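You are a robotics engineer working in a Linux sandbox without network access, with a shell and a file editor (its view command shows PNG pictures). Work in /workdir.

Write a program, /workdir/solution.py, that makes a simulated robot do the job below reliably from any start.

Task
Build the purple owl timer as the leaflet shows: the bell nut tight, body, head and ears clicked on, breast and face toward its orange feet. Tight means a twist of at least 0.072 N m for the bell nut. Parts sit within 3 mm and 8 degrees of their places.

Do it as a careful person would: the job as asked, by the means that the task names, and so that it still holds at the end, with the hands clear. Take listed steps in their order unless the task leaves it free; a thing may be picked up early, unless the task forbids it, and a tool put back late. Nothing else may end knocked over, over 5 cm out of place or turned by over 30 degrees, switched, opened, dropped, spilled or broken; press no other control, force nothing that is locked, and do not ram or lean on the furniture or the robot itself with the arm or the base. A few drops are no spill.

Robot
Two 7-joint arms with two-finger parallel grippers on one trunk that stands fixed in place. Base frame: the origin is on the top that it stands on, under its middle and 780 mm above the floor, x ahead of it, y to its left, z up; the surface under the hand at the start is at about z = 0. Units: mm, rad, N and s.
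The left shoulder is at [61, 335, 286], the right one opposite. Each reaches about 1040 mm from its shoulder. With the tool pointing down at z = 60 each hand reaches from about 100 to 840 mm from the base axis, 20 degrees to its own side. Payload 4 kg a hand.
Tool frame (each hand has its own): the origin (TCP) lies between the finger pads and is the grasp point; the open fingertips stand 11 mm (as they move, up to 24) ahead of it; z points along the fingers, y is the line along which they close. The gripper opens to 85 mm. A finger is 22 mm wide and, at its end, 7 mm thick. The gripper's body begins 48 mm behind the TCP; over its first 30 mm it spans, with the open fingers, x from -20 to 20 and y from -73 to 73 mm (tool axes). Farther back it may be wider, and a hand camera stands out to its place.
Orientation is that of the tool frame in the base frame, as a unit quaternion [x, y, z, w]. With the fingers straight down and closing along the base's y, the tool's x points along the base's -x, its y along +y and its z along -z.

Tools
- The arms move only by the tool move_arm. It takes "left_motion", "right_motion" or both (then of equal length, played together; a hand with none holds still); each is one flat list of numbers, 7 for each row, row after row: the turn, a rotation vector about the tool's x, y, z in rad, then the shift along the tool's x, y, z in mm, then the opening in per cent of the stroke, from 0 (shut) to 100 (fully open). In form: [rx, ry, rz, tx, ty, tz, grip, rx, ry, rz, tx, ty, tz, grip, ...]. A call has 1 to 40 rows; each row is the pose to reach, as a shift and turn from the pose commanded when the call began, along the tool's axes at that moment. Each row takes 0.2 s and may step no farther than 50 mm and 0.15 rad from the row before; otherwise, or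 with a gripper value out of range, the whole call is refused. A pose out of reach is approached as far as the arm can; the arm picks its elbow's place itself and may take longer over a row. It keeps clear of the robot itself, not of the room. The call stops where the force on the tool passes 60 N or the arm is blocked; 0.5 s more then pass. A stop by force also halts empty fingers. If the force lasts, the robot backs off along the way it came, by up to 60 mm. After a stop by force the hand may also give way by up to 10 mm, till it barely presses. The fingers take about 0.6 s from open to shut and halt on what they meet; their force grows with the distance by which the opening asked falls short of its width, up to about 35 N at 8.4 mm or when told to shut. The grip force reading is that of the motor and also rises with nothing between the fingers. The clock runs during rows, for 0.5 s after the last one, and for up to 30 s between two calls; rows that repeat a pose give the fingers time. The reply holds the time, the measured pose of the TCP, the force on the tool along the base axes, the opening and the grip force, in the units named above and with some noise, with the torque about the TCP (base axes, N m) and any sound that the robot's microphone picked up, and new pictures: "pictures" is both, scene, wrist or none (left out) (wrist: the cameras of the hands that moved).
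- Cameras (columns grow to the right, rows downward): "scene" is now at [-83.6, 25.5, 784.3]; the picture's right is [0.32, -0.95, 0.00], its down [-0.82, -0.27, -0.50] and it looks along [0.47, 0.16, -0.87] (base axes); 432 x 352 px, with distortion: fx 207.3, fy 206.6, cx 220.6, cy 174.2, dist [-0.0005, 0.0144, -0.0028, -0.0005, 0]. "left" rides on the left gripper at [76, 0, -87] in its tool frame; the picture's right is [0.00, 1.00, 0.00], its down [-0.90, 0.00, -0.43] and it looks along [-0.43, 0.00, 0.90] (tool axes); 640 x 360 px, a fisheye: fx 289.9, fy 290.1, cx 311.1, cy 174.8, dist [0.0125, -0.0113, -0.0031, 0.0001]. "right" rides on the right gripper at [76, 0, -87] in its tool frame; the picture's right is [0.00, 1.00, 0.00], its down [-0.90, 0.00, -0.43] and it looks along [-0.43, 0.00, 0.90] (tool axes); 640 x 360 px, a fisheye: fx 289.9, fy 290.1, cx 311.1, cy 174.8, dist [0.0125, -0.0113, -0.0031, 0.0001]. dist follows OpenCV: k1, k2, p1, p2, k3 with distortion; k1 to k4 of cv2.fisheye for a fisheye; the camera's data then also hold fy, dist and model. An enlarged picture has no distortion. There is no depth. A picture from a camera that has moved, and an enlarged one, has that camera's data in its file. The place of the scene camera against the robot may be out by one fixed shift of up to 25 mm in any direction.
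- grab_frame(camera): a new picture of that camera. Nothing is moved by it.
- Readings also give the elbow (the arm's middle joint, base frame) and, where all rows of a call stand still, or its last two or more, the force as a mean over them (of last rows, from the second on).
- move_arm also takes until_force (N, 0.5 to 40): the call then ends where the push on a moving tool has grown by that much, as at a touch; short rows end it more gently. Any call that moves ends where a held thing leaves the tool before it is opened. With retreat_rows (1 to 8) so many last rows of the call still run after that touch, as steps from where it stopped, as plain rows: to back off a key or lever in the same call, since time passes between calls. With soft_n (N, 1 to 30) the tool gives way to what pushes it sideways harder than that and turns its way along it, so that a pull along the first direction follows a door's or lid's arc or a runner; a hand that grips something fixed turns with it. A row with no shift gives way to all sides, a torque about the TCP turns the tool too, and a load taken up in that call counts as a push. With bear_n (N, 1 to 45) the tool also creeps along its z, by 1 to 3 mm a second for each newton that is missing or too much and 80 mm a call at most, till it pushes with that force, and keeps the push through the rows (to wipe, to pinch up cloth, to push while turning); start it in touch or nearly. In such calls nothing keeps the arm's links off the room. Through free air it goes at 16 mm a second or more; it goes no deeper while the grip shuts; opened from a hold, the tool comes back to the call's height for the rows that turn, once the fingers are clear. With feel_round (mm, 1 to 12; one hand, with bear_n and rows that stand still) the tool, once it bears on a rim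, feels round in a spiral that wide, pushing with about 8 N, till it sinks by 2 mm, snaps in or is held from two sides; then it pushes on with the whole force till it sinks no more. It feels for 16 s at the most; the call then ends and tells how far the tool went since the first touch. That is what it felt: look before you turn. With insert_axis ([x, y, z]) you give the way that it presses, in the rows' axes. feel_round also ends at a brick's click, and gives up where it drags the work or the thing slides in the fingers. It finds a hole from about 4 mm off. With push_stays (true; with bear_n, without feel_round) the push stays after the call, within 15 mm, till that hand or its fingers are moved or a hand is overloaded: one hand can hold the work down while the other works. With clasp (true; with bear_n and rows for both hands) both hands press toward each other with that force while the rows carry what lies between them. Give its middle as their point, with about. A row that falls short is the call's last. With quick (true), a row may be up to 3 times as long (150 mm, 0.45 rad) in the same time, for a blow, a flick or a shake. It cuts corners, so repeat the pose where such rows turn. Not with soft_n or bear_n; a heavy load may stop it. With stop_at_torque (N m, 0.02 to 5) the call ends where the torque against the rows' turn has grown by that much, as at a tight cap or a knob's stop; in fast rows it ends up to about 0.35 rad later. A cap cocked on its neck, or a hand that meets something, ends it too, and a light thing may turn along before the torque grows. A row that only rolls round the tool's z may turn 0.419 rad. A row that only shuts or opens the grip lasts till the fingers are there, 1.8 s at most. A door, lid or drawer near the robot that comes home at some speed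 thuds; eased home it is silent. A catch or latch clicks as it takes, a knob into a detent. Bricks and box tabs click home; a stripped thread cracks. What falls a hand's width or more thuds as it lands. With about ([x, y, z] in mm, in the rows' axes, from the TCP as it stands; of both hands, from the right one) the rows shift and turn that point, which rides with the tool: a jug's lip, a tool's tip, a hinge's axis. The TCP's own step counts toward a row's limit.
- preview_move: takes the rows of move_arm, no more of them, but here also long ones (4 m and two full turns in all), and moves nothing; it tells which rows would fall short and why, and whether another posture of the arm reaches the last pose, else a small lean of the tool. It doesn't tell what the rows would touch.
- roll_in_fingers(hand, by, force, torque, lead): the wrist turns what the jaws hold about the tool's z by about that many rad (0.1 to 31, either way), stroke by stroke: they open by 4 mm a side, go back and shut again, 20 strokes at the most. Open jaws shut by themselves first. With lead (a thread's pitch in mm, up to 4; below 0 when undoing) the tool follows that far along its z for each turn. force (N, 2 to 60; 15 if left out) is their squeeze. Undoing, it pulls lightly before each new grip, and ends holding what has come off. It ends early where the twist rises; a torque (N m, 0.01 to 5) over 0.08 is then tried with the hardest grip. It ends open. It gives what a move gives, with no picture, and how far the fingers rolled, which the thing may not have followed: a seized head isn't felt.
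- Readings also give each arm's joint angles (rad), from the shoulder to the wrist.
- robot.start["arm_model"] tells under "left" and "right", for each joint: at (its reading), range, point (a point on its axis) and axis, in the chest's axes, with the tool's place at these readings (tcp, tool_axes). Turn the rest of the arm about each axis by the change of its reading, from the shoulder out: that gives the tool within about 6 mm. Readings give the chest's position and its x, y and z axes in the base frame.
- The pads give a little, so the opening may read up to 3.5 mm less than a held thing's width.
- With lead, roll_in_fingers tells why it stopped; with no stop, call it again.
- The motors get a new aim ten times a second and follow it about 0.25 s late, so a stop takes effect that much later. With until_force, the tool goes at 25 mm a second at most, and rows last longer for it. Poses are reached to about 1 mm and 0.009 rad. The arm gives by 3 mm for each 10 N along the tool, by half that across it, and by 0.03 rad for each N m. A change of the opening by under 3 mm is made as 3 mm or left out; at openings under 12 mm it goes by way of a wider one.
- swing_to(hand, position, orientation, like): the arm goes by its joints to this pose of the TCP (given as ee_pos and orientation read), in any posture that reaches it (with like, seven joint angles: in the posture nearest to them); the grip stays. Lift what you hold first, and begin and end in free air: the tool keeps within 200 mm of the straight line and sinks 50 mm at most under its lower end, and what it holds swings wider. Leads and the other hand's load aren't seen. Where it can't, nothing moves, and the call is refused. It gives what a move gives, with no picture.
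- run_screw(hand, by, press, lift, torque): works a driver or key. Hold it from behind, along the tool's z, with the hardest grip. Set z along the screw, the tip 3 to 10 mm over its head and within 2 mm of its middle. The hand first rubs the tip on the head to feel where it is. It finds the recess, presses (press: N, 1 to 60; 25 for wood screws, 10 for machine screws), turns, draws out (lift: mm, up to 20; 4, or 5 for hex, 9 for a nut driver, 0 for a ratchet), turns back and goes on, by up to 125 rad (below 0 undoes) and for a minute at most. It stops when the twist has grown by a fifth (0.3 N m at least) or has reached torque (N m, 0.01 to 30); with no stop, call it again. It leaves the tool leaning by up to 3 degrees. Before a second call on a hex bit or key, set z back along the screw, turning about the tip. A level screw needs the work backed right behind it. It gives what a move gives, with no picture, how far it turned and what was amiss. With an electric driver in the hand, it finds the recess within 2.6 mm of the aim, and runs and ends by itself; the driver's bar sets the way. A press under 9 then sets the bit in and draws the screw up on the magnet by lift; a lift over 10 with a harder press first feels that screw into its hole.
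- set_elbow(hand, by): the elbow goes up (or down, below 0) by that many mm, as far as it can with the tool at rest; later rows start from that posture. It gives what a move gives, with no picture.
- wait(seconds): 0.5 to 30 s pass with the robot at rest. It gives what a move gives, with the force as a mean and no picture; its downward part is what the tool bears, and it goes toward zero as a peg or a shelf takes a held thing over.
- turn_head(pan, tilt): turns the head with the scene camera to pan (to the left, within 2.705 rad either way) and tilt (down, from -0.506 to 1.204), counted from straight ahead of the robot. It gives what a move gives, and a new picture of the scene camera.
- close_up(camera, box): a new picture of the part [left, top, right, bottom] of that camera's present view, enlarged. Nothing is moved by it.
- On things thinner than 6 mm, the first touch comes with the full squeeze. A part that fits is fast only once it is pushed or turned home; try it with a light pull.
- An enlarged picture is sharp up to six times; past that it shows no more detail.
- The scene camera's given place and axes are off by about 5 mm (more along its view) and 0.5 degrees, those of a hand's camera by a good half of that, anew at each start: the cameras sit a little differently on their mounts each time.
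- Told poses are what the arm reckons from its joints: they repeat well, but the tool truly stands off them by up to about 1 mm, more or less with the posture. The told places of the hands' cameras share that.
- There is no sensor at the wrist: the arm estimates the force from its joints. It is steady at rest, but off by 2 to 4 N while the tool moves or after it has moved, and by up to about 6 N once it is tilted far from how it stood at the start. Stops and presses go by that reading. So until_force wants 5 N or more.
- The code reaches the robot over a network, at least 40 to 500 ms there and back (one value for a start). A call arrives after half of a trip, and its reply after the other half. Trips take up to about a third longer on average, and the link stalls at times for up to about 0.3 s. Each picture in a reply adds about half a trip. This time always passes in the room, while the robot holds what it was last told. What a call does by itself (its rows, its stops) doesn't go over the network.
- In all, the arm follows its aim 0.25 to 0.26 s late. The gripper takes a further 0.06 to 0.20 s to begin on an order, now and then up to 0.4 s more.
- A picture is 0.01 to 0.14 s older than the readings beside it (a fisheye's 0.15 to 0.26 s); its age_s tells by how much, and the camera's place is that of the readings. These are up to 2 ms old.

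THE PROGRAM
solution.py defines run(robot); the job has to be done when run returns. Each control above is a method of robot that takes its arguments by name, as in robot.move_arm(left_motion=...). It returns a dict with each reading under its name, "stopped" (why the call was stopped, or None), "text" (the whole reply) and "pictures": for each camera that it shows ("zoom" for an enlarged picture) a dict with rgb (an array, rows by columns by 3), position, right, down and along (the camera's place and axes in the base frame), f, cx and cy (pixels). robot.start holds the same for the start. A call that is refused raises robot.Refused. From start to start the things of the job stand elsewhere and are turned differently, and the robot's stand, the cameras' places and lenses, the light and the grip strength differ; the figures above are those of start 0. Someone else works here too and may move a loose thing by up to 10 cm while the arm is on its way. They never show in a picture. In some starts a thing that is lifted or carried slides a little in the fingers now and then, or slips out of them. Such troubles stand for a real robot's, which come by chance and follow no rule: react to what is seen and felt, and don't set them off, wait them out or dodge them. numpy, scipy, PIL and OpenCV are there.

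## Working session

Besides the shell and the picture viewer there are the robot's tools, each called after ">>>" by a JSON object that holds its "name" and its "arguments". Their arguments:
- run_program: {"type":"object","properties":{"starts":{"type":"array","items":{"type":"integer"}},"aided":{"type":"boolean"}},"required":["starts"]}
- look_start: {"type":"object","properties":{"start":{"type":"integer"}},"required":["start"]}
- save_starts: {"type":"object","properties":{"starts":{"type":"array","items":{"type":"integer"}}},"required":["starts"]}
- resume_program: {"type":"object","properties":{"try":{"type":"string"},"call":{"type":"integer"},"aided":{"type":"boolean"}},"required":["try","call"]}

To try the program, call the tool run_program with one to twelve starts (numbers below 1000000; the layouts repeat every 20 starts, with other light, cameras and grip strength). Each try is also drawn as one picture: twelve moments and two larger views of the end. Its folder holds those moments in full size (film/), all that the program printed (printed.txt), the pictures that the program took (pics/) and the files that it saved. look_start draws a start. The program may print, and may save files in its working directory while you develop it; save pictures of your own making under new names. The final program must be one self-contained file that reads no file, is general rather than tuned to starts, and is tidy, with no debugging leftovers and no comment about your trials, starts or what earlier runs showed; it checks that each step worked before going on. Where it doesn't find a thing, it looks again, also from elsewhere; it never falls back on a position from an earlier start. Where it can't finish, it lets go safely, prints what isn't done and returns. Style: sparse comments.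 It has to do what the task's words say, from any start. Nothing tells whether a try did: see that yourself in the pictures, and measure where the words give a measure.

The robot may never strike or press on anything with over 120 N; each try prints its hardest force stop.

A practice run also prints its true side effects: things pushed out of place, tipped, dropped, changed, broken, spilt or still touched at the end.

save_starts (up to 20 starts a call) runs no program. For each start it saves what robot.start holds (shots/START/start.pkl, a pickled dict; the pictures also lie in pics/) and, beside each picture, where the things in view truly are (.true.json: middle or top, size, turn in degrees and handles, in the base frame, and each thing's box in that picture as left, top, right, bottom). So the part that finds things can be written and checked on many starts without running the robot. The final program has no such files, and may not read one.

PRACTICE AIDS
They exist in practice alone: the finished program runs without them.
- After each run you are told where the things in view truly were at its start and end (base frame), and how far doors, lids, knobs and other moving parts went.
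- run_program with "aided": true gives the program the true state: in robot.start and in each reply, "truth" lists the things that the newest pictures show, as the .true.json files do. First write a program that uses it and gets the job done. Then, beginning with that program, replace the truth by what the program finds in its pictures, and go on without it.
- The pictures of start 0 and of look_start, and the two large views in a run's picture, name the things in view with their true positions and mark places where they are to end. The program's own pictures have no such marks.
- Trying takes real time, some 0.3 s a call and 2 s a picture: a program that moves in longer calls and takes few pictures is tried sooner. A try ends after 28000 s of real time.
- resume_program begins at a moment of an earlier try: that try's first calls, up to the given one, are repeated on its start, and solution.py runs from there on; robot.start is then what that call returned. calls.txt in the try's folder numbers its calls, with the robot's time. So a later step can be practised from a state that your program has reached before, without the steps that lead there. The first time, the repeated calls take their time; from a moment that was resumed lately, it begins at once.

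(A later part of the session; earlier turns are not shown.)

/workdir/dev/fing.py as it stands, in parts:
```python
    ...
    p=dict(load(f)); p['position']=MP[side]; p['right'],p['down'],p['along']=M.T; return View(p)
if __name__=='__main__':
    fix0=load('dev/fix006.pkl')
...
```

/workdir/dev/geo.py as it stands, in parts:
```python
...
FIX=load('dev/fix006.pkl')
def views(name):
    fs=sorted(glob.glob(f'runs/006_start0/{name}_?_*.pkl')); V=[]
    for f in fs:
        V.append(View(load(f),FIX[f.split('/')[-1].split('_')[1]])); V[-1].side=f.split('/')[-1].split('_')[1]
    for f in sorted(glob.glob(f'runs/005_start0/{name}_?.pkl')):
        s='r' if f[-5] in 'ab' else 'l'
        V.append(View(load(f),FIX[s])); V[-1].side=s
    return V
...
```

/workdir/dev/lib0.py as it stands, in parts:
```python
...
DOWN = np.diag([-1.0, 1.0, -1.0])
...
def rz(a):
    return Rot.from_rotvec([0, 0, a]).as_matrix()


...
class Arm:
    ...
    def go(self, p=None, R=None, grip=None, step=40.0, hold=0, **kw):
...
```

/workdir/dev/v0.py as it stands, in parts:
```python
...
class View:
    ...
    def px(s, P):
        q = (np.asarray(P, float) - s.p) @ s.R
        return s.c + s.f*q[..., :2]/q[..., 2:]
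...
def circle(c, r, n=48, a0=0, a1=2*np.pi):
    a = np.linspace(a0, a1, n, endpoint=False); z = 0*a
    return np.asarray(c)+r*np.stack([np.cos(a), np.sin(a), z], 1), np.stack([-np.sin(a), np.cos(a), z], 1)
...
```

View /workdir/pics/m1.png

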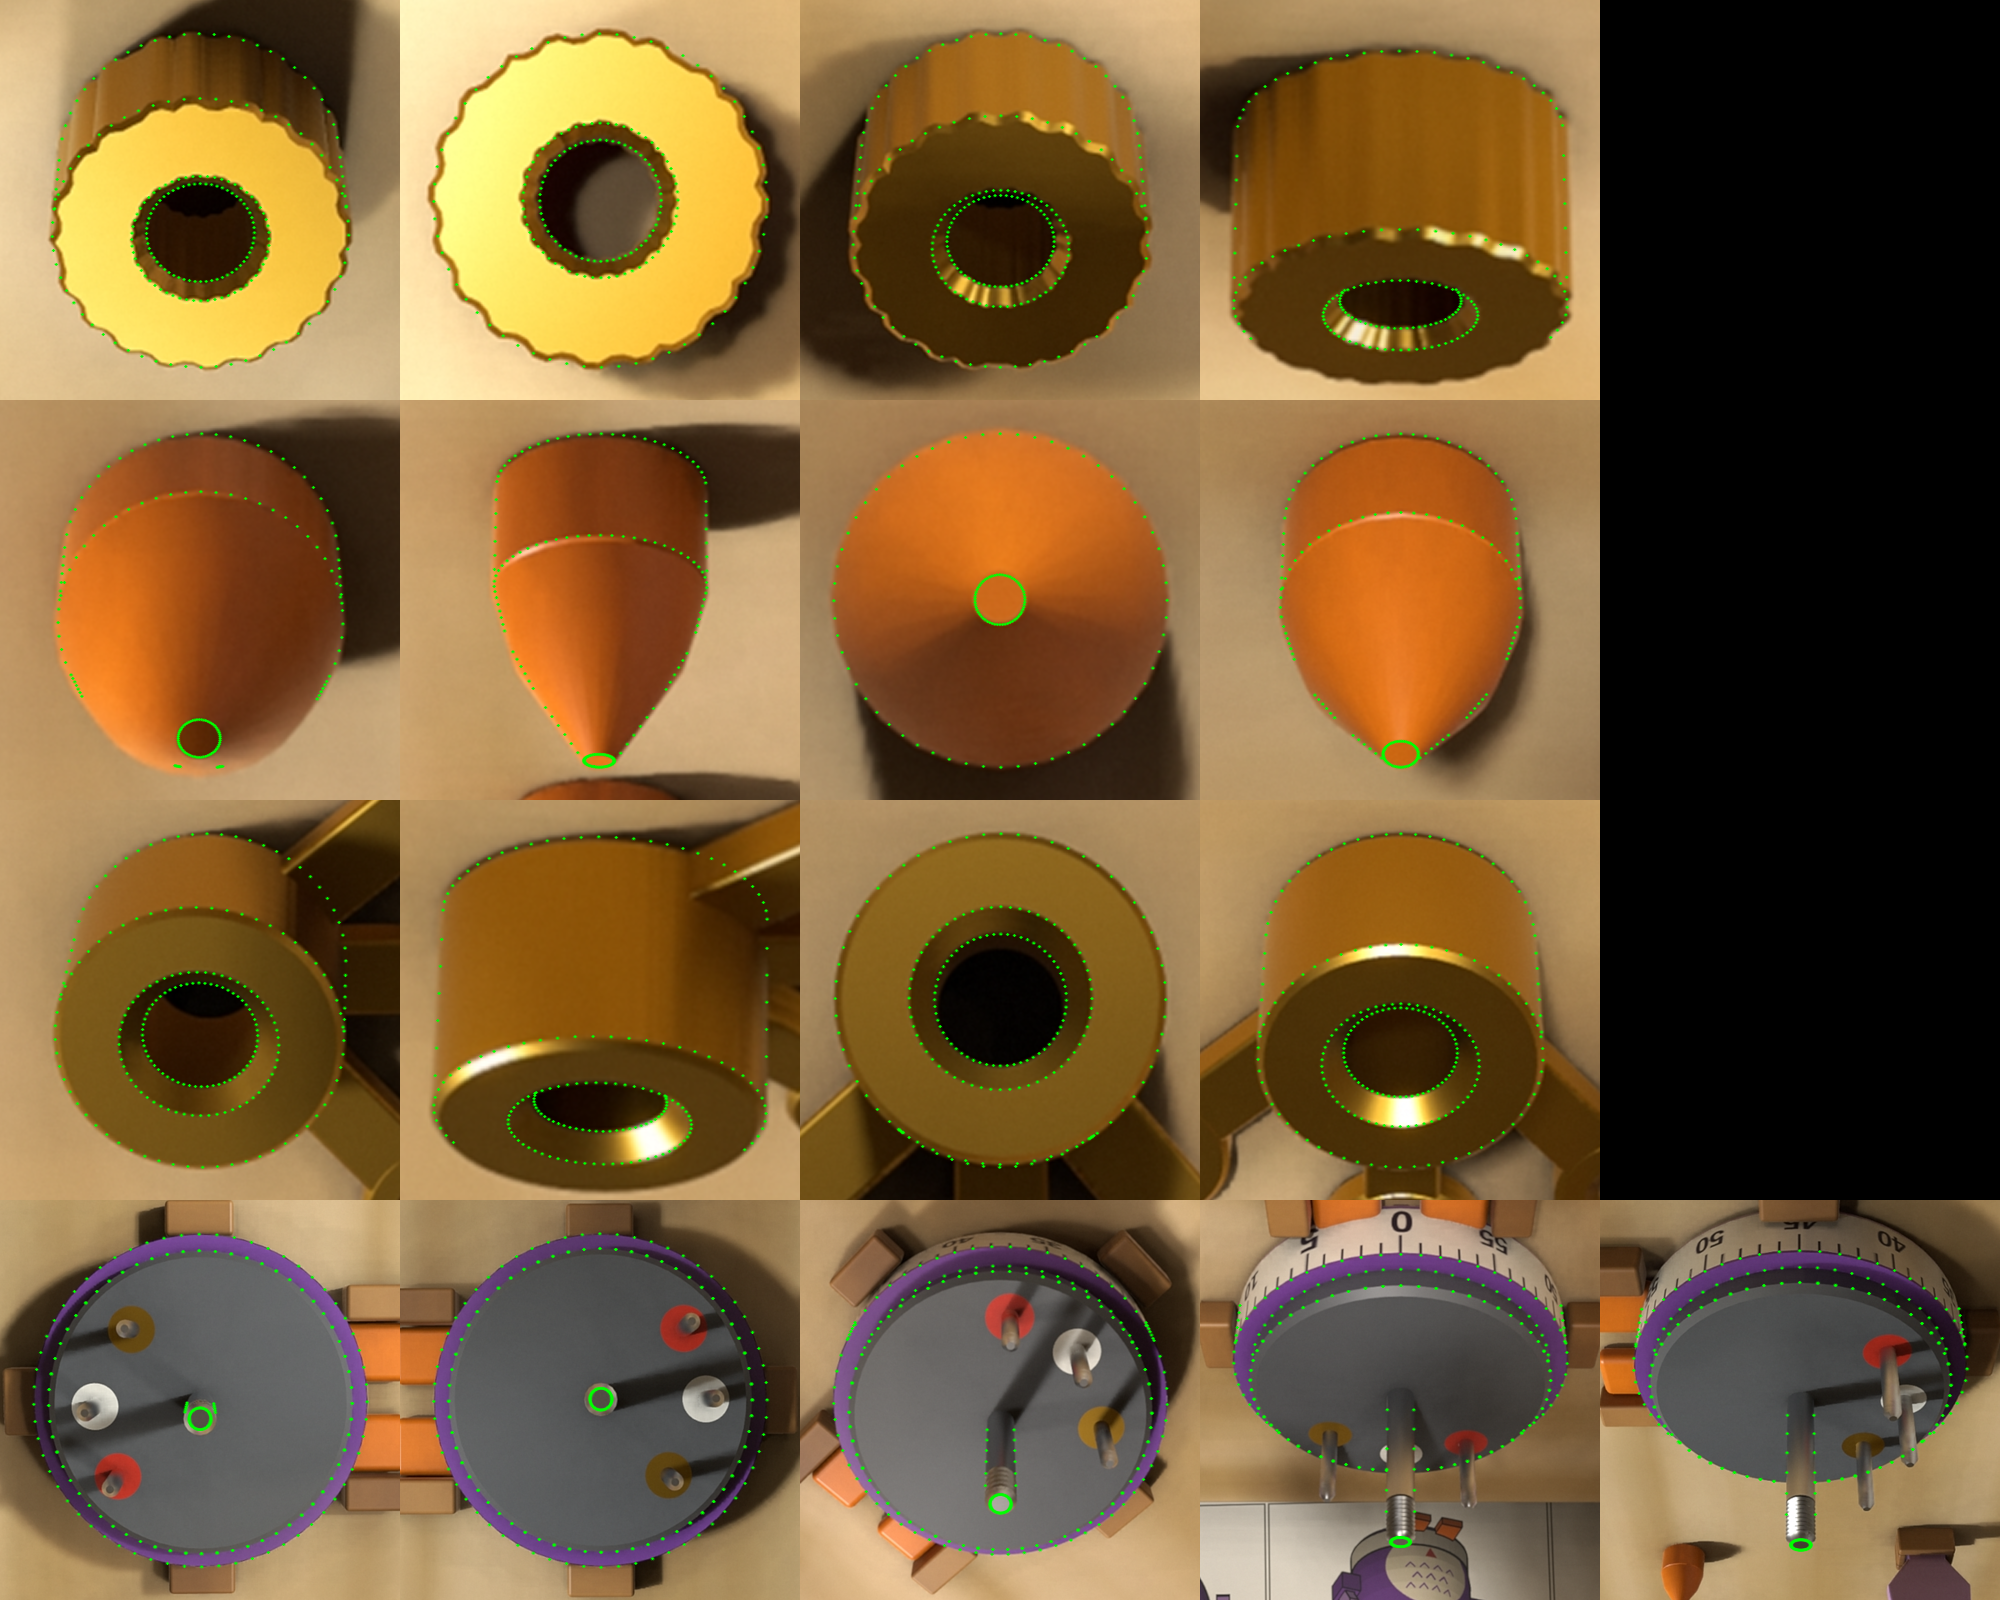

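View /workdir/pics/m2.png

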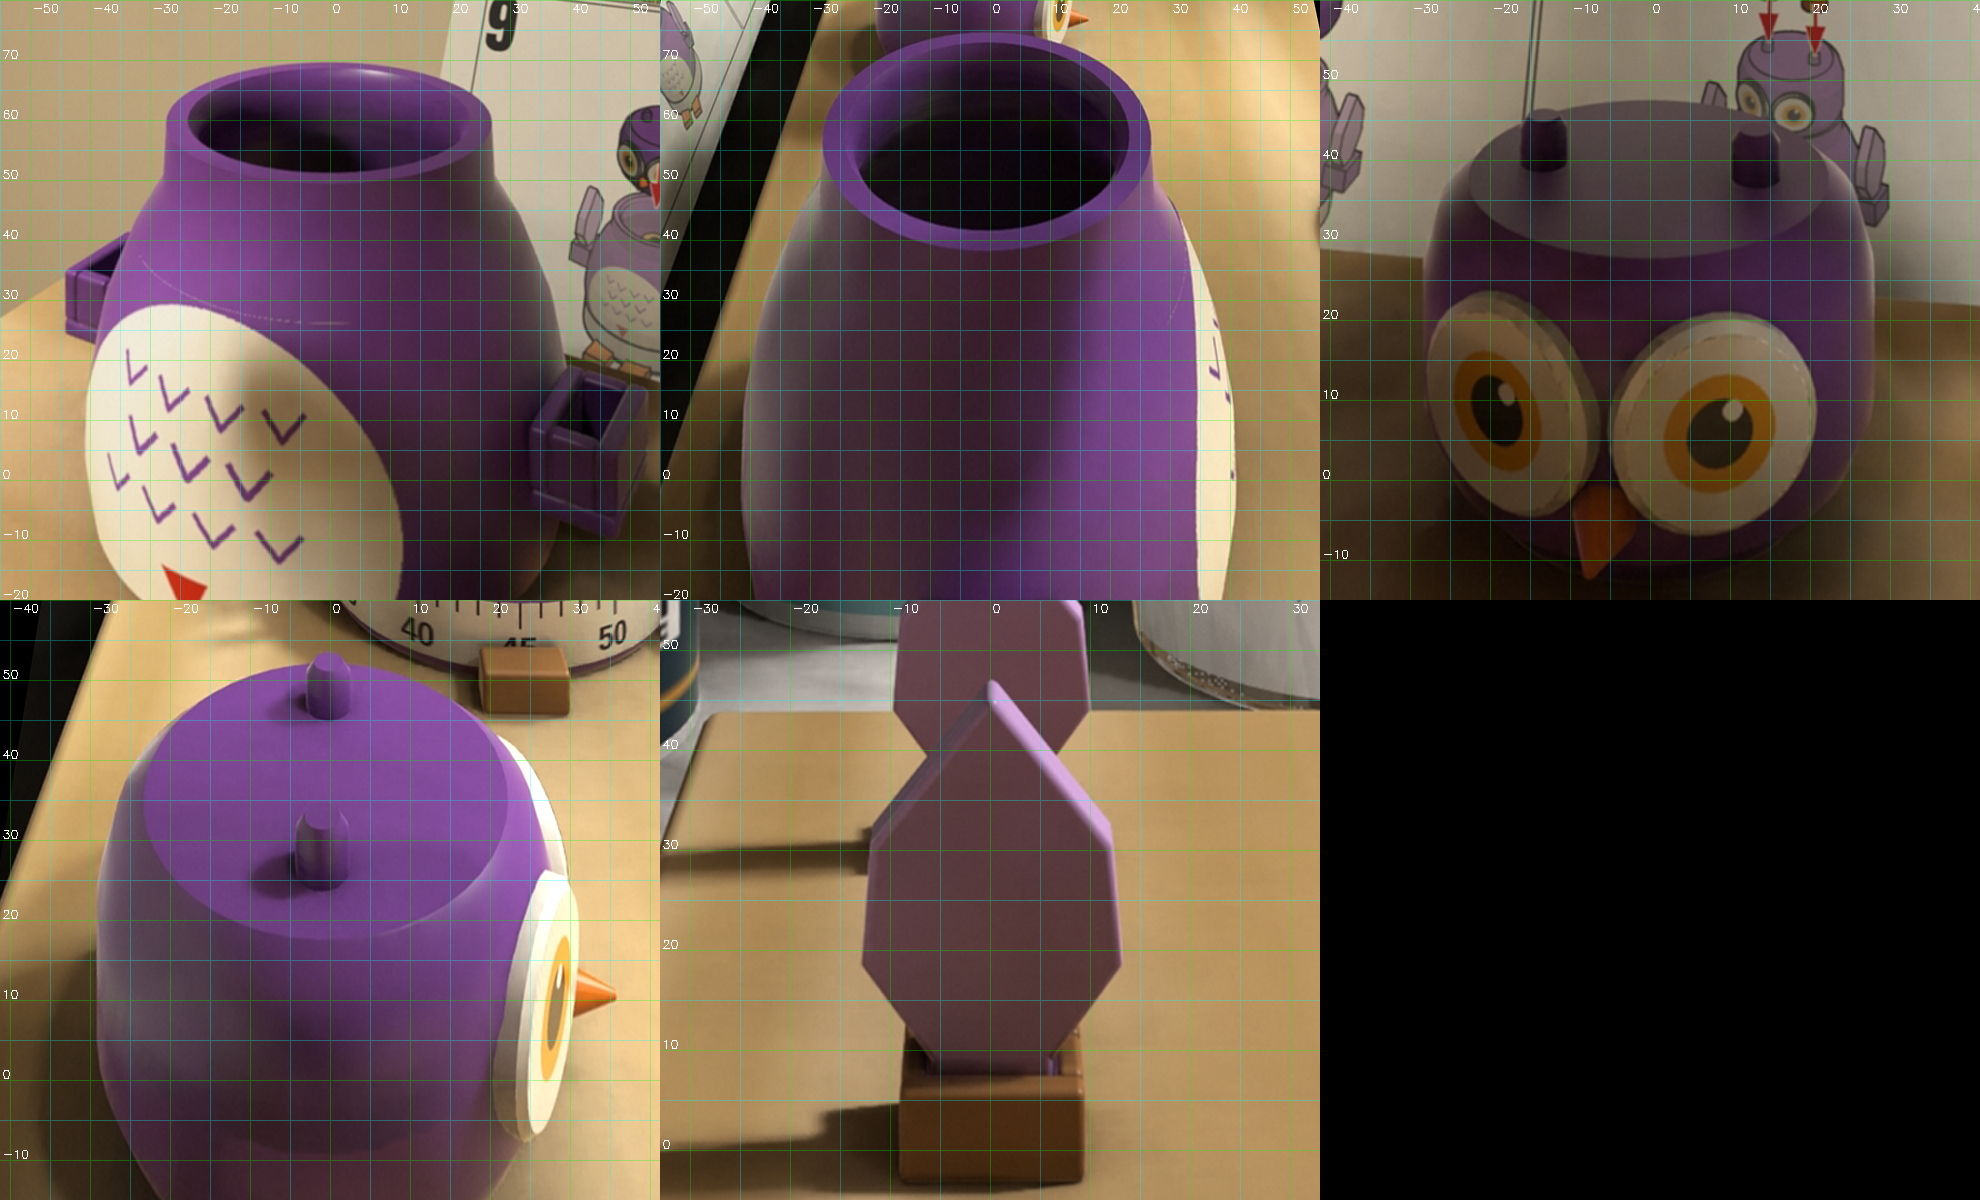

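```bash
mkdir -p /workdir/src; cd /workdir; cat > src/a_core.py <<'E'
"""Builds the purple owl timer. Units are mm and rad; poses are 4 x 4 matrices."""
import itertools

import cv2
import numpy as np
from scipy import ndimage
from scipy.spatial.transform import Rotation

X, Y, Z = np.eye(3)
norm = np.linalg.norm


class Trouble(Exception):
    pass


def pose(p=(0, 0, 0), turn=(0, 0, 0)):
    T = np.eye(4)
    T[:3, :3] = Rotation.from_rotvec(np.array(turn, float)).as_matrix()
    T[:3, 3] = p
    return T


def inv(T):
    out = np.eye(4)
    out[:3, :3] = T[:3, :3].T
    out[:3, 3] = -T[:3, :3].T @ T[:3, 3]
    return out


def apply(T, points):
    return np.asarray(points, float) @ T[:3, :3].T + T[:3, 3]


def turn_of(T):
    return Rotation.from_matrix(T[:3, :3]).as_rotvec()


def yaw_of(T):
    return np.arctan2(-T[0, 1], T[1, 1])


def lean_of(T):
    return np.arccos(np.clip(T[2, 2], -1, 1))


def wrap(a):
    return (a + np.pi) % (2 * np.pi) - np.pi


def raised(T, height):
    return pose(height * Z) @ T


def unit(v):
    return v / (norm(v, axis=-1, keepdims=True) + 1e-12)


# ---------------------------------------------------------------- shapes

class Shape:
    """A part's edges and solids in its own frame: z up from its foot, x toward the owl's back."""

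    def __init__(self):
        self.points, self.tangents, self.lathes, self.prisms = [], [], [], []

    def ring(self, centre, r, axis=Z):
        a = np.linspace(0, 2 * np.pi, int(np.clip(5 * r, 20, 90)), endpoint=False)[:, None]
        u = unit(np.cross(axis, X if axis[2] else Z))
        v = np.cross(axis, u)
        self.points.append(centre + r * (np.cos(a) * u + np.sin(a) * v))
        self.tangents.append(np.cos(a) * v - np.sin(a) * u)
        return self

    def line(self, *corners):
        for a, b in itertools.pairwise(np.array(corners, float)):
            n = int(max(2, norm(b - a) / 1.5))
            self.points.append(a + (np.arange(n)[:, None] + 1) / (n + 1) * (b - a))
            self.tangents.append(np.tile(unit(b - a), (n, 1)))
        return self

    def lathe(self, profile, rings=(), outlines=(), at=(0, 0, 0)):
        profile, at = np.array(profile, float), np.array(at, float)
        self.lathes.append((profile, outlines, at))
        for i in rings:
            self.ring(at + profile[i, 1] * Z, profile[i, 0])
        return self

    def prism(self, corners, y0, y1):
        """A convex solid: anticlockwise (x, z) corners, drawn out along y."""
        c = np.array(corners, float)
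        d = unit(np.roll(c, -1, 0) - c)
        normals = np.vstack([np.c_[d[:, 1], 0 * d[:, 0], -d[:, 0]], Y, -Y])
        offsets = np.r_[d[:, 1] * c[:, 0] - d[:, 0] * c[:, 1], max(y0, y1), -min(y0, y1)]
        self.prisms.append((normals, offsets))
        return self

    def box(self, x0, x1, y0, y1, z0, z1):
        return self.prism([(x0, z0), (x1, z0), (x1, z1), (x0, z1)], y0, y1)

    def hides(self, points, eye):
        ray = unit(eye - points)
        hidden = np.zeros(len(points), bool)
        for profile, _, at in self.lathes:
            q = (points - at)[:, None] + ray[:, None] * np.r_[0.5, 1:12, 12:170:2.5][:, None]
            r, z = np.hypot(q[..., 0], q[..., 1]), q[..., 2]
            near = (r < profile[:, 0].max()) & (z > profile[:, 1].min()) & (z < profile[:, 1].max())
            r, z, inside = r[near], z[near], np.zeros(near.sum(), bool)
            for (r0, z0), (r1, z1) in zip(profile, np.roll(profile, -1, 0)):
                if z0 != z1:
                    inside ^= ((z0 > z) != (z1 > z)) & (r < r0 + (z - z0) * (r1 - r0) / (z1 - z0))
            hidden[np.nonzero(near)[0][inside]] = True
        for normals, offsets in self.prisms:
            rate = ray @ normals.T + 1e-12
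            t = (offsets - 0.1 - points @ normals.T) / rate
            hidden |= np.where(rate < 0, t, 0.3).max(1) < np.where(rate > 0, t, 1e3).min(1)
        return hidden

    def edges(self, eye):
        points, tangents = list(self.points), list(self.tangents)
        for profile, outlines, at in self.lathes:
            e = eye - at
            for i in outlines:
                dr, dz = profile[i + 1] - profile[i]
                n = int(max(2, abs(dz) / 1.5))
                r, z = (profile[i] + (np.arange(n)[:, None] + 0.5) / n * [dr, dz]).T
                cos = (r + dr / dz * (e[2] - z)) / (np.hypot(e[0], e[1]) + 1e-9)
                ok = abs(cos) < 0.98
                for side in (1, -1):
                    a = np.arctan2(e[1], e[0]) + side * np.arccos(cos[ok])
                    points.append(at + np.c_[r[ok] * np.cos(a), r[ok] * np.sin(a), z[ok]])
                    tangents.append(unit(np.c_[dr * np.cos(a), dr * np.sin(a), dz + 0 * a]))
        points, tangents = np.concatenate(points), np.concatenate(tangents)
        seen = ~self.hides(points, eye)
        return points[seen], tangents[seen]
E
cat > dev/g2.py <<'E'
import sys; sys.path.insert(0,'dev'); sys.path.insert(0,'src')
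from geo import *
from a_core import Shape, pose, inv, apply, unit, X,Y,Z
FIX['r']=np.array([-.0006,.0039,-.001,.127,.369,-1.014]); FIX['l']=np.array([0,-.002,.007,.207,3.238,2.103])
def fit2(name,c,make,p0,use,reaches=(6,4,3,2,2),size=480,pri=1):
    V=[v for i,v in enumerate(views(name)) if i in use]; n=len(V); p0=np.array(p0,float); k=len(p0)
    q=np.r_[p0,np.zeros(2*n),0]; c=np.r_[c,36.]
    Tf=lambda q,i: pose(c+np.r_[q[k+2*i:k+2*i+2],0],[0,0,q[-1]])
    def ed(q,i,v,mask=None):
        sh=make(*q[:k]); T=Tf(q,i); eye=apply(inv(T),v.p)
        P,D=sh.edges(eye); return apply(T,P),D@T[:3,:3].T
    for i,v in enumerate(V):
        best=(-1,0,0); P,T=ed(q,i,v)
        gx=cv2.Sobel(cv2.GaussianBlur(v.feat,(0,0),2),-1,1,0)/8; gy=cv2.Sobel(cv2.GaussianBlur(v.feat,(0,0),2),-1,0,1)/8
        t=unit(v.px(P+.05*T)-v.px(P))
        for dx in np.arange(-2.4,2.4,.3):
            for dy in np.arange(-2.4,2.4,.3):
                u=np.clip(v.px(P+[dx,dy,0]).round().astype(int),0,639)
                g=np.linalg.norm(gx[u[:,1],u[:,0]]*t[:,1:]-gy[u[:,1],u[:,0]]*t[:,:1],axis=1)
                best=max(best,((g/(g+.02)).mean(),dx,dy))
        q[k+2*i:k+2*i+2]=best[1:]
    for reach in reaches:
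        J=[];R=[]
        for i,v in enumerate(V):
            P,T=ed(q,i,v); u,nn,w=v.edges(P,T,reach); u0=v.px(P); w=w*((u0>3).all(1)&(u0<636).all(1))
            r=((u0-u)*nn).sum(1); j=np.zeros((len(P),len(q)))
            for a in list(range(k))+[k+2*i,k+2*i+1,len(q)-1]:
                h=1e-5; q2=q.copy(); q2[a]+=h; P2,_=ed(q2,i,v)
                if len(P2)!=len(P): h=-h; q2=q.copy(); q2[a]+=h; P2,_=ed(q2,i,v)
                if len(P2)==len(P): j[:,a]=((v.px(P2)-u0)*nn).sum(1)/h
            J.append(j*w[:,None]); R.append(r*w)
        J=np.vstack(J); R=np.concatenate(R)
        s=least_squares(lambda d:np.r_[R+J@d,(q[:k]+d[:k]-p0)*pri,d[k:]*.1],0*q,loss='soft_l1',f_scale=.4); q=q+s.x
    print(name,'p',q[:k],'yaw',np.degrees(q[-1]).round(2),'med',np.median(abs(s.fun)).round(2),'d',q[k:-1])
    ims=[]
    for i,v in enumerate(V):
        u=v.px(ed(q,i,v)[0]); c0=(u.max(0)+u.min(0))/2; h=(u.max(0)-u.min(0)).max()*.55; H=size/2; sc=H/h
        im=cv2.warpAffine(v.rgb[...,::-1],np.array([[sc,0,H-c0[0]*sc],[0,sc,H-c0[1]*sc]]),(size,size),flags=cv2.INTER_CUBIC)
        for x in (u-c0)*sc+H: cv2.circle(im,tuple(np.round(x*16).astype(int)),14,(0,255,0),-1,cv2.LINE_AA,4)
        ims.append(im)
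    return np.hstack((ims+[np.zeros((size,size,3),np.uint8)]*4)[:4])
def base(a,b,c,d,e,hp,rp,zp,rt,z1,fx,fy0,fy1,fz):
    s=Shape().lathe([(0,0),(38,0),(38,16),(34,16),(34,z1),(rt,zp),(3,zp),(3,58.5),(2,60),(0,60)],[2,3,4,5,8],[1,6])
    for x,y in ((a,b),(c,0),(d,e)):
        s.ring(np.array([x,y,zp+.1]),5.2).lathe([(0,zp),(rp,zp),(rp,hp-2),(.8,hp),(0,hp)],[3],[1],(x,y,0))
    for g in (1,-1): s.line((-40,g*fy0,fz),(fx,g*fy0,fz),(fx,g*fy1,fz))
    return s
def bridge(a,b,c,d,e,r,ri,rc,z1,z0,aw,az):
    s=Shape().lathe([(3.4,0),(8.5,0),(8.5,11.4),(7.9,12),(4.65,12),(3.4,10.75)],[2,4,5],[1])
    for x,y in ((a,b),(c,0),(d,e)):
        s.lathe([(ri,z0),(r,z0),(r,z1-.3),(r-.3,z1),(rc,z1),(ri,z1-rc+ri)],[1,2,4,5],[],(x,y,0))
        u=unit(np.array([x,y,0.])); n=np.cross(Z,u)
        for g in (1,-1): s.line(9*u+g*aw*n+az*Z,np.array([x,y,az])-5.5*u+g*aw*n)
    return s
def body(r0,r1,r2,r3,r4,rn,zn,rc,ri,zi,px,py0,py1,pz0,pz1,ix,iy0,iy1):
    s=Shape().lathe([(34.5,0),(r0,0),(r1,10),(r2,20),(r3,31),(r4,42),(rn,zn),(rn,60),(rc,60),(ri,zi),(ri,50)],[1,7,8,9],[1,2,3,4,5,6])
    for g in (1,-1):
        s.box(-px,px,g*py0,g*py1,pz0,pz1)
        s.line((-px,g*py0,pz1),(-px,g*py1,pz1),(px,g*py1,pz1),(px,g*py0,pz1))
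        s.line((-px,g*py0,pz0),(-px,g*py1,pz0),(px,g*py1,pz0),(px,g*py0,pz0))
        s.line((-ix,g*iy0,pz1),(-ix,g*iy1,pz1),(ix,g*iy1,pz1),(ix,g*iy0,pz1),(-ix,g*iy0,pz1))
        for x in (px,-px): s.line((x,g*py1,pz0),(x,g*py1,pz1))
    return s
def head(r1,r2,r3,r4,r5,rt,zt,py,pr,pz,pt,ex,ey,ez,er,ea,ir):
    s=Shape().lathe([(0,0),(20.5,0),(20.5,6),(r1,6),(r2,12),(r3,19),(r4,26),(r5,32),(rt,zt),(0,zt)],[8],[3,4,5,6,7])
    for g in (1,-1):
        s.lathe([(0,zt),(pr,zt),(pr,pz),(pt,44),(0,44)],[1,3],[1],(0,g*py,0))
        ax=np.array([-np.cos(ea),g*np.sin(ea),0]); s.ring(np.array([ex,g*ey,ez]),er,ax).ring(np.array([ex,g*ey,ez]),ir,ax)
    return s
def wing(x0,z0,x1,z1,x2,z2,z3,t):
    c=[(-x0,z0),(x0,z0),(x1,z1),(x2,z2),(0,z3),(-x2,z2),(-x1,z1)]
    s=Shape().prism(c,-t,t)
    for g in (1,-1): s.line(*[(x,g*t,z) for x,z in c[1:]+c[:1]])
    for x,z in c[2:]: s.line((x,-t,z),(x,t,z))
    return s
if __name__=='__main__':
    rows=[fit2('base',[344.6,61.8],base,[18.6,15.9,23.5,15.1,-16.7,43,1.75,22,32.7,20.7,-50,4,19,6],[6,8,13,15,4,16,9,10]),
     fit2('bridge',[204.6,-73.2],bridge,[18.6,15.9,23.5,15.1,-16.7,5.5,2.4,3.8,3.5,.5,2.4,3],range(4)),
     fit2('body',[374.6,296.8],body,[38,39.5,39,37,33,27.3,52,23.6,21,57,9.3,39,51,14,27,7,42,48.5],[0,1,2,4],pri=.5),
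     fit2('head',[379.6,175.8],head,[24,27,28,27.5,26,22.5,38,13,3,42,2,-26.5,11.5,21,12,.42,6.5],[0,1,2,5],pri=.5),
     fit2('wing',[384.6,-33.2],wing,[6.5,10,13,20,12,32,46.3,3],range(4))]
    cv2.imwrite('pics/m1.png',np.vstack(rows[:2]+rows[4:])); cv2.imwrite('pics/m2.png',np.vstack(rows[2:4]))
E
python3 --version; python3 dev/g2.py
```

```text
Python 3.13.15
base p [ 18.71  15.83  23.5   15.04 -16.87  40.69   1.82  20.83  33.97  20.5  -49.93   4.18  19.     3.8 ] yaw 0.23 med 0.43 d [ 0.33 -0.11  0.35 -0.47 -0.33  0.35 -0.21  0.31  0.27  0.16 -0.43  0.25  1.33  0.89 -0.2   0.47]
bridge p [ 18.77  15.75  23.51  14.96 -16.93   5.55   2.55   3.58   2.81   0.06   2.52   2.5 ] yaw 0.55 med 0.49 d [-0.06  0.24 -0.19 -0.9  -0.29  0.22  0.83  0.81]
body p [38.16 39.9  39.3  37.24 32.57 27.   50.74 23.35 21.12 56.18  8.89 39.   50.81 13.21 24.55  6.31 41.1  48.05] yaw -0.0 med 0.4 d [ 0.51 -0.32  0.61 -0.69  1.41  1.15  0.51 -0.01]
head p [ 25.04  28.08  28.04  28.08  26.75  22.47  38.02  13.5    2.96  42.     2.02 -26.23  11.95  21.81  11.11   0.42   6.13] yaw 0.1 med 0.35 d [ 0.36 -0.61  0.39 -0.87  1.07  0.42  0.55  0.36]
wing p [ 4.68 10.37 12.73 21.91 11.97 31.82 47.07  3.  ] yaw 0.17 med 0.48 d [ 0.61  1.1  -0.06  2.72 -0.07  0.72 -0.21  0.95]
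```

View /workdir/pics/m1.png

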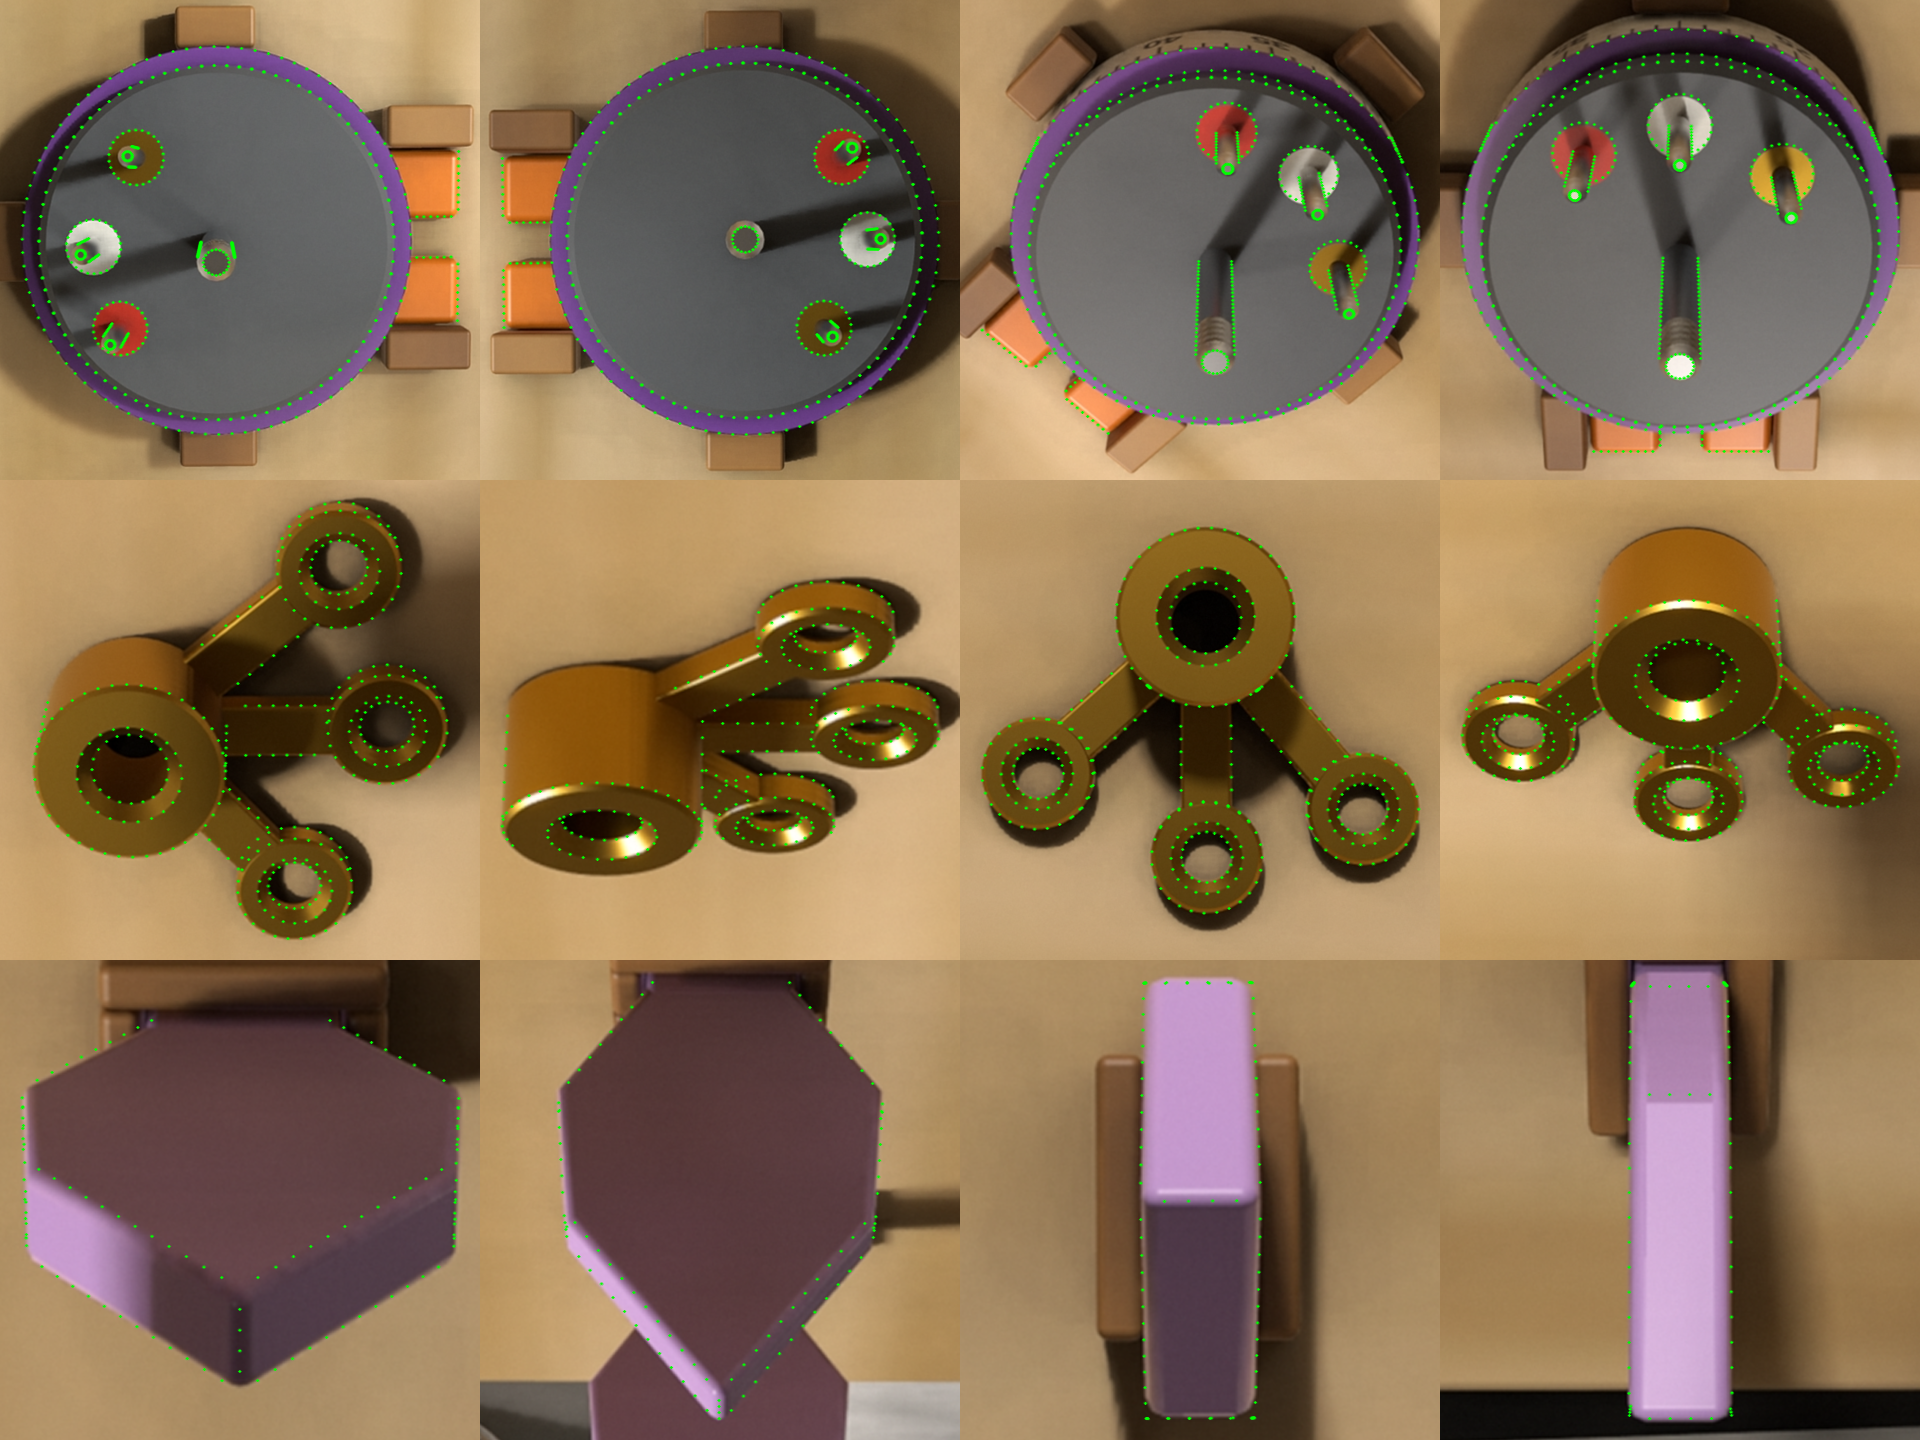

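View /workdir/pics/m2.png

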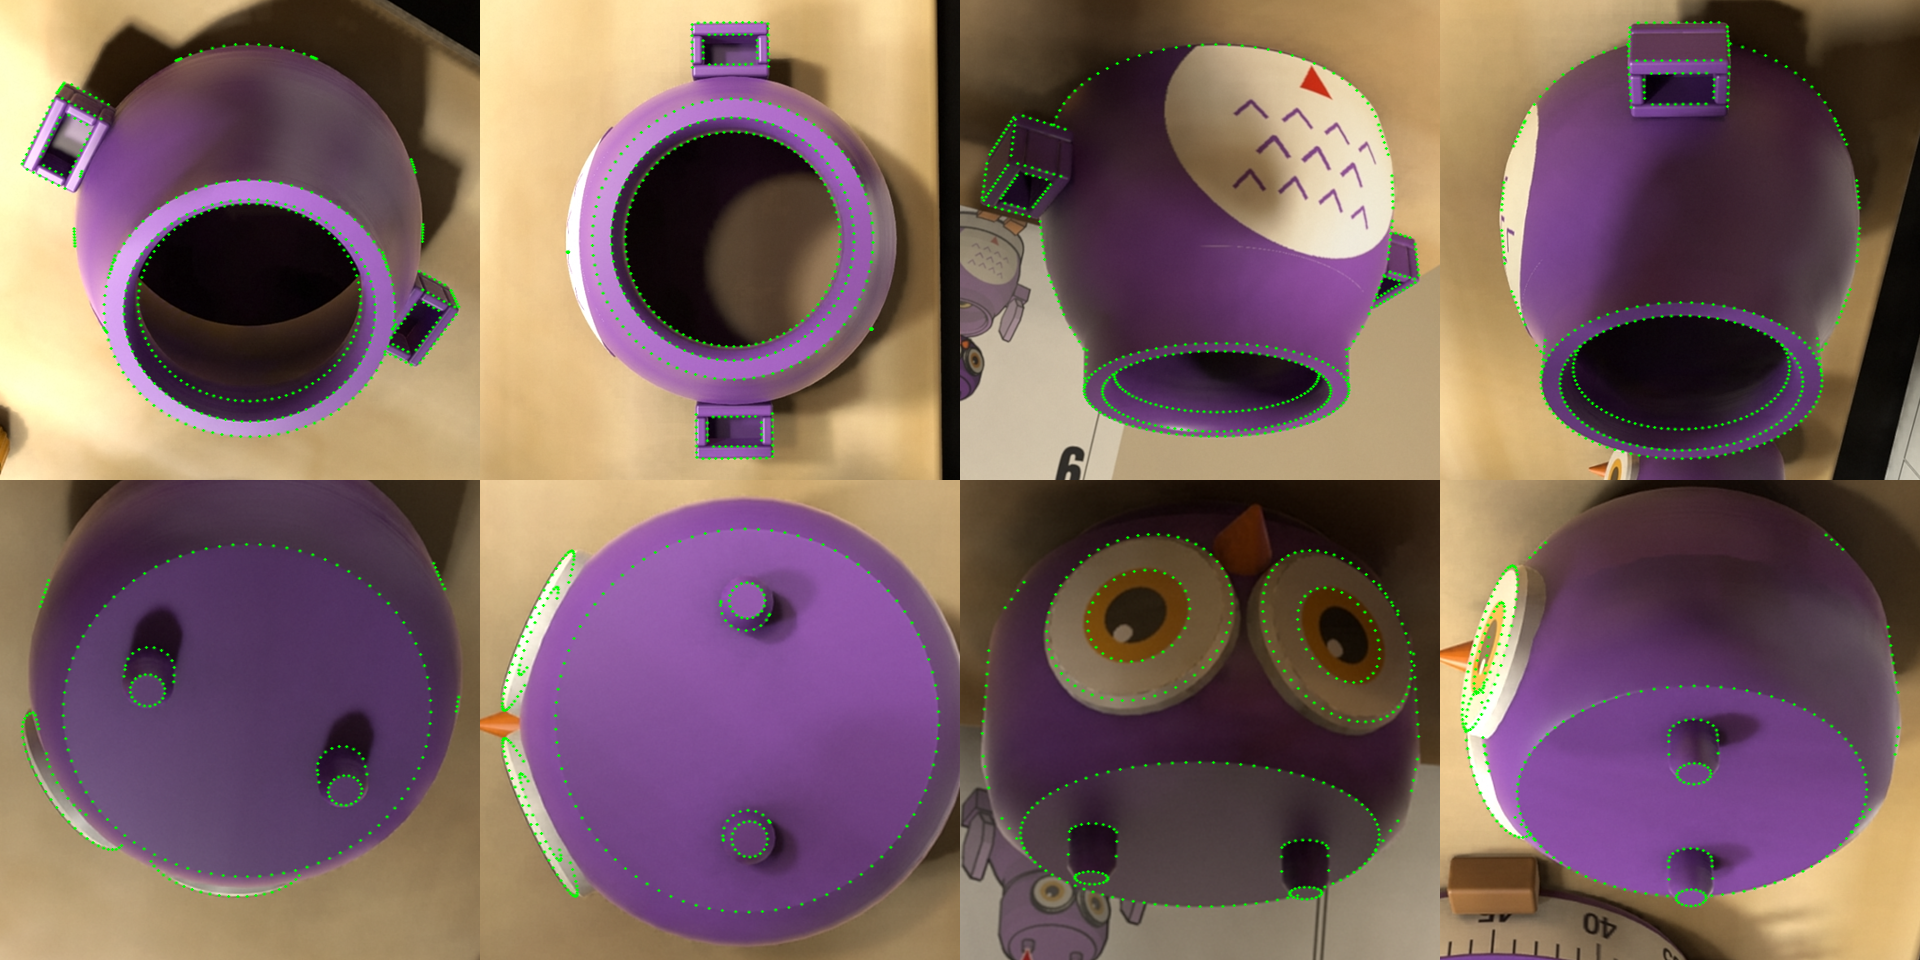

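```bash
cd /workdir; cat dev/lib0.py > solution.py; cat >> solution.py <<'E'

def run(robot):
    np.set_printoptions(precision=2, suppress=True)
    L, R = Arm(robot, "left"), Arm(robot, "right")
    L.go([400, 520, 330])
    R.go([260, 60, 200], rz(-1.2) @ DOWN, grip=20)
    z = robot.close_up(camera="scene", box=[190, 90, 310, 220])
    print({k: v for k, v in z.items() if k != "pictures"})
    def e(tag):
        print(tag, R.pos - R.p, 1000 * Rot.from_matrix(R.R.T @ R.rot).as_rotvec(), R.force, R.last["t"])
    e("arrive")
    for k in range(2):
        R.last = robot.wait(seconds=0.5); e("wait")
    for k in range(2):
        R.go(); e("null")
    for d in ([0.3, 0, 0], [0.3, 0, 0], [0, 0.3, 0], [0, 0, -10], [0, 0, -10], [0, 0, -10], [1, 0, 0], [0, 0, -3], [0, 0, -3], [30, 0, 0], [0, 0, -10]):
        R.go(R.p + d); e(str(d))
    for k in range(3):
        R.go(R.p + [0, 0, -8], step=2, until_force=8); e("guard")
    rows = []
    for p in ([195, 222, 100], [195, 332, 100], [195, 332, 62], [195, 432, 62]):
        rows += [0, 0, 0, *(R.R.T @ (np.array(p) - R.p)), 20]
    print(robot.preview_move(right_motion=[float(x) for x in rows]))
    print(robot.preview_move(right_motion=[0, 0, -2.5, 0, 0, 0, 20]))
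    print(robot.preview_move(right_motion=[0, 0, 4.0, 0, 0, 0, 20]))
    print([a for a in dir(robot) if not a.startswith("_")])
E
```

```text
(no output)
```

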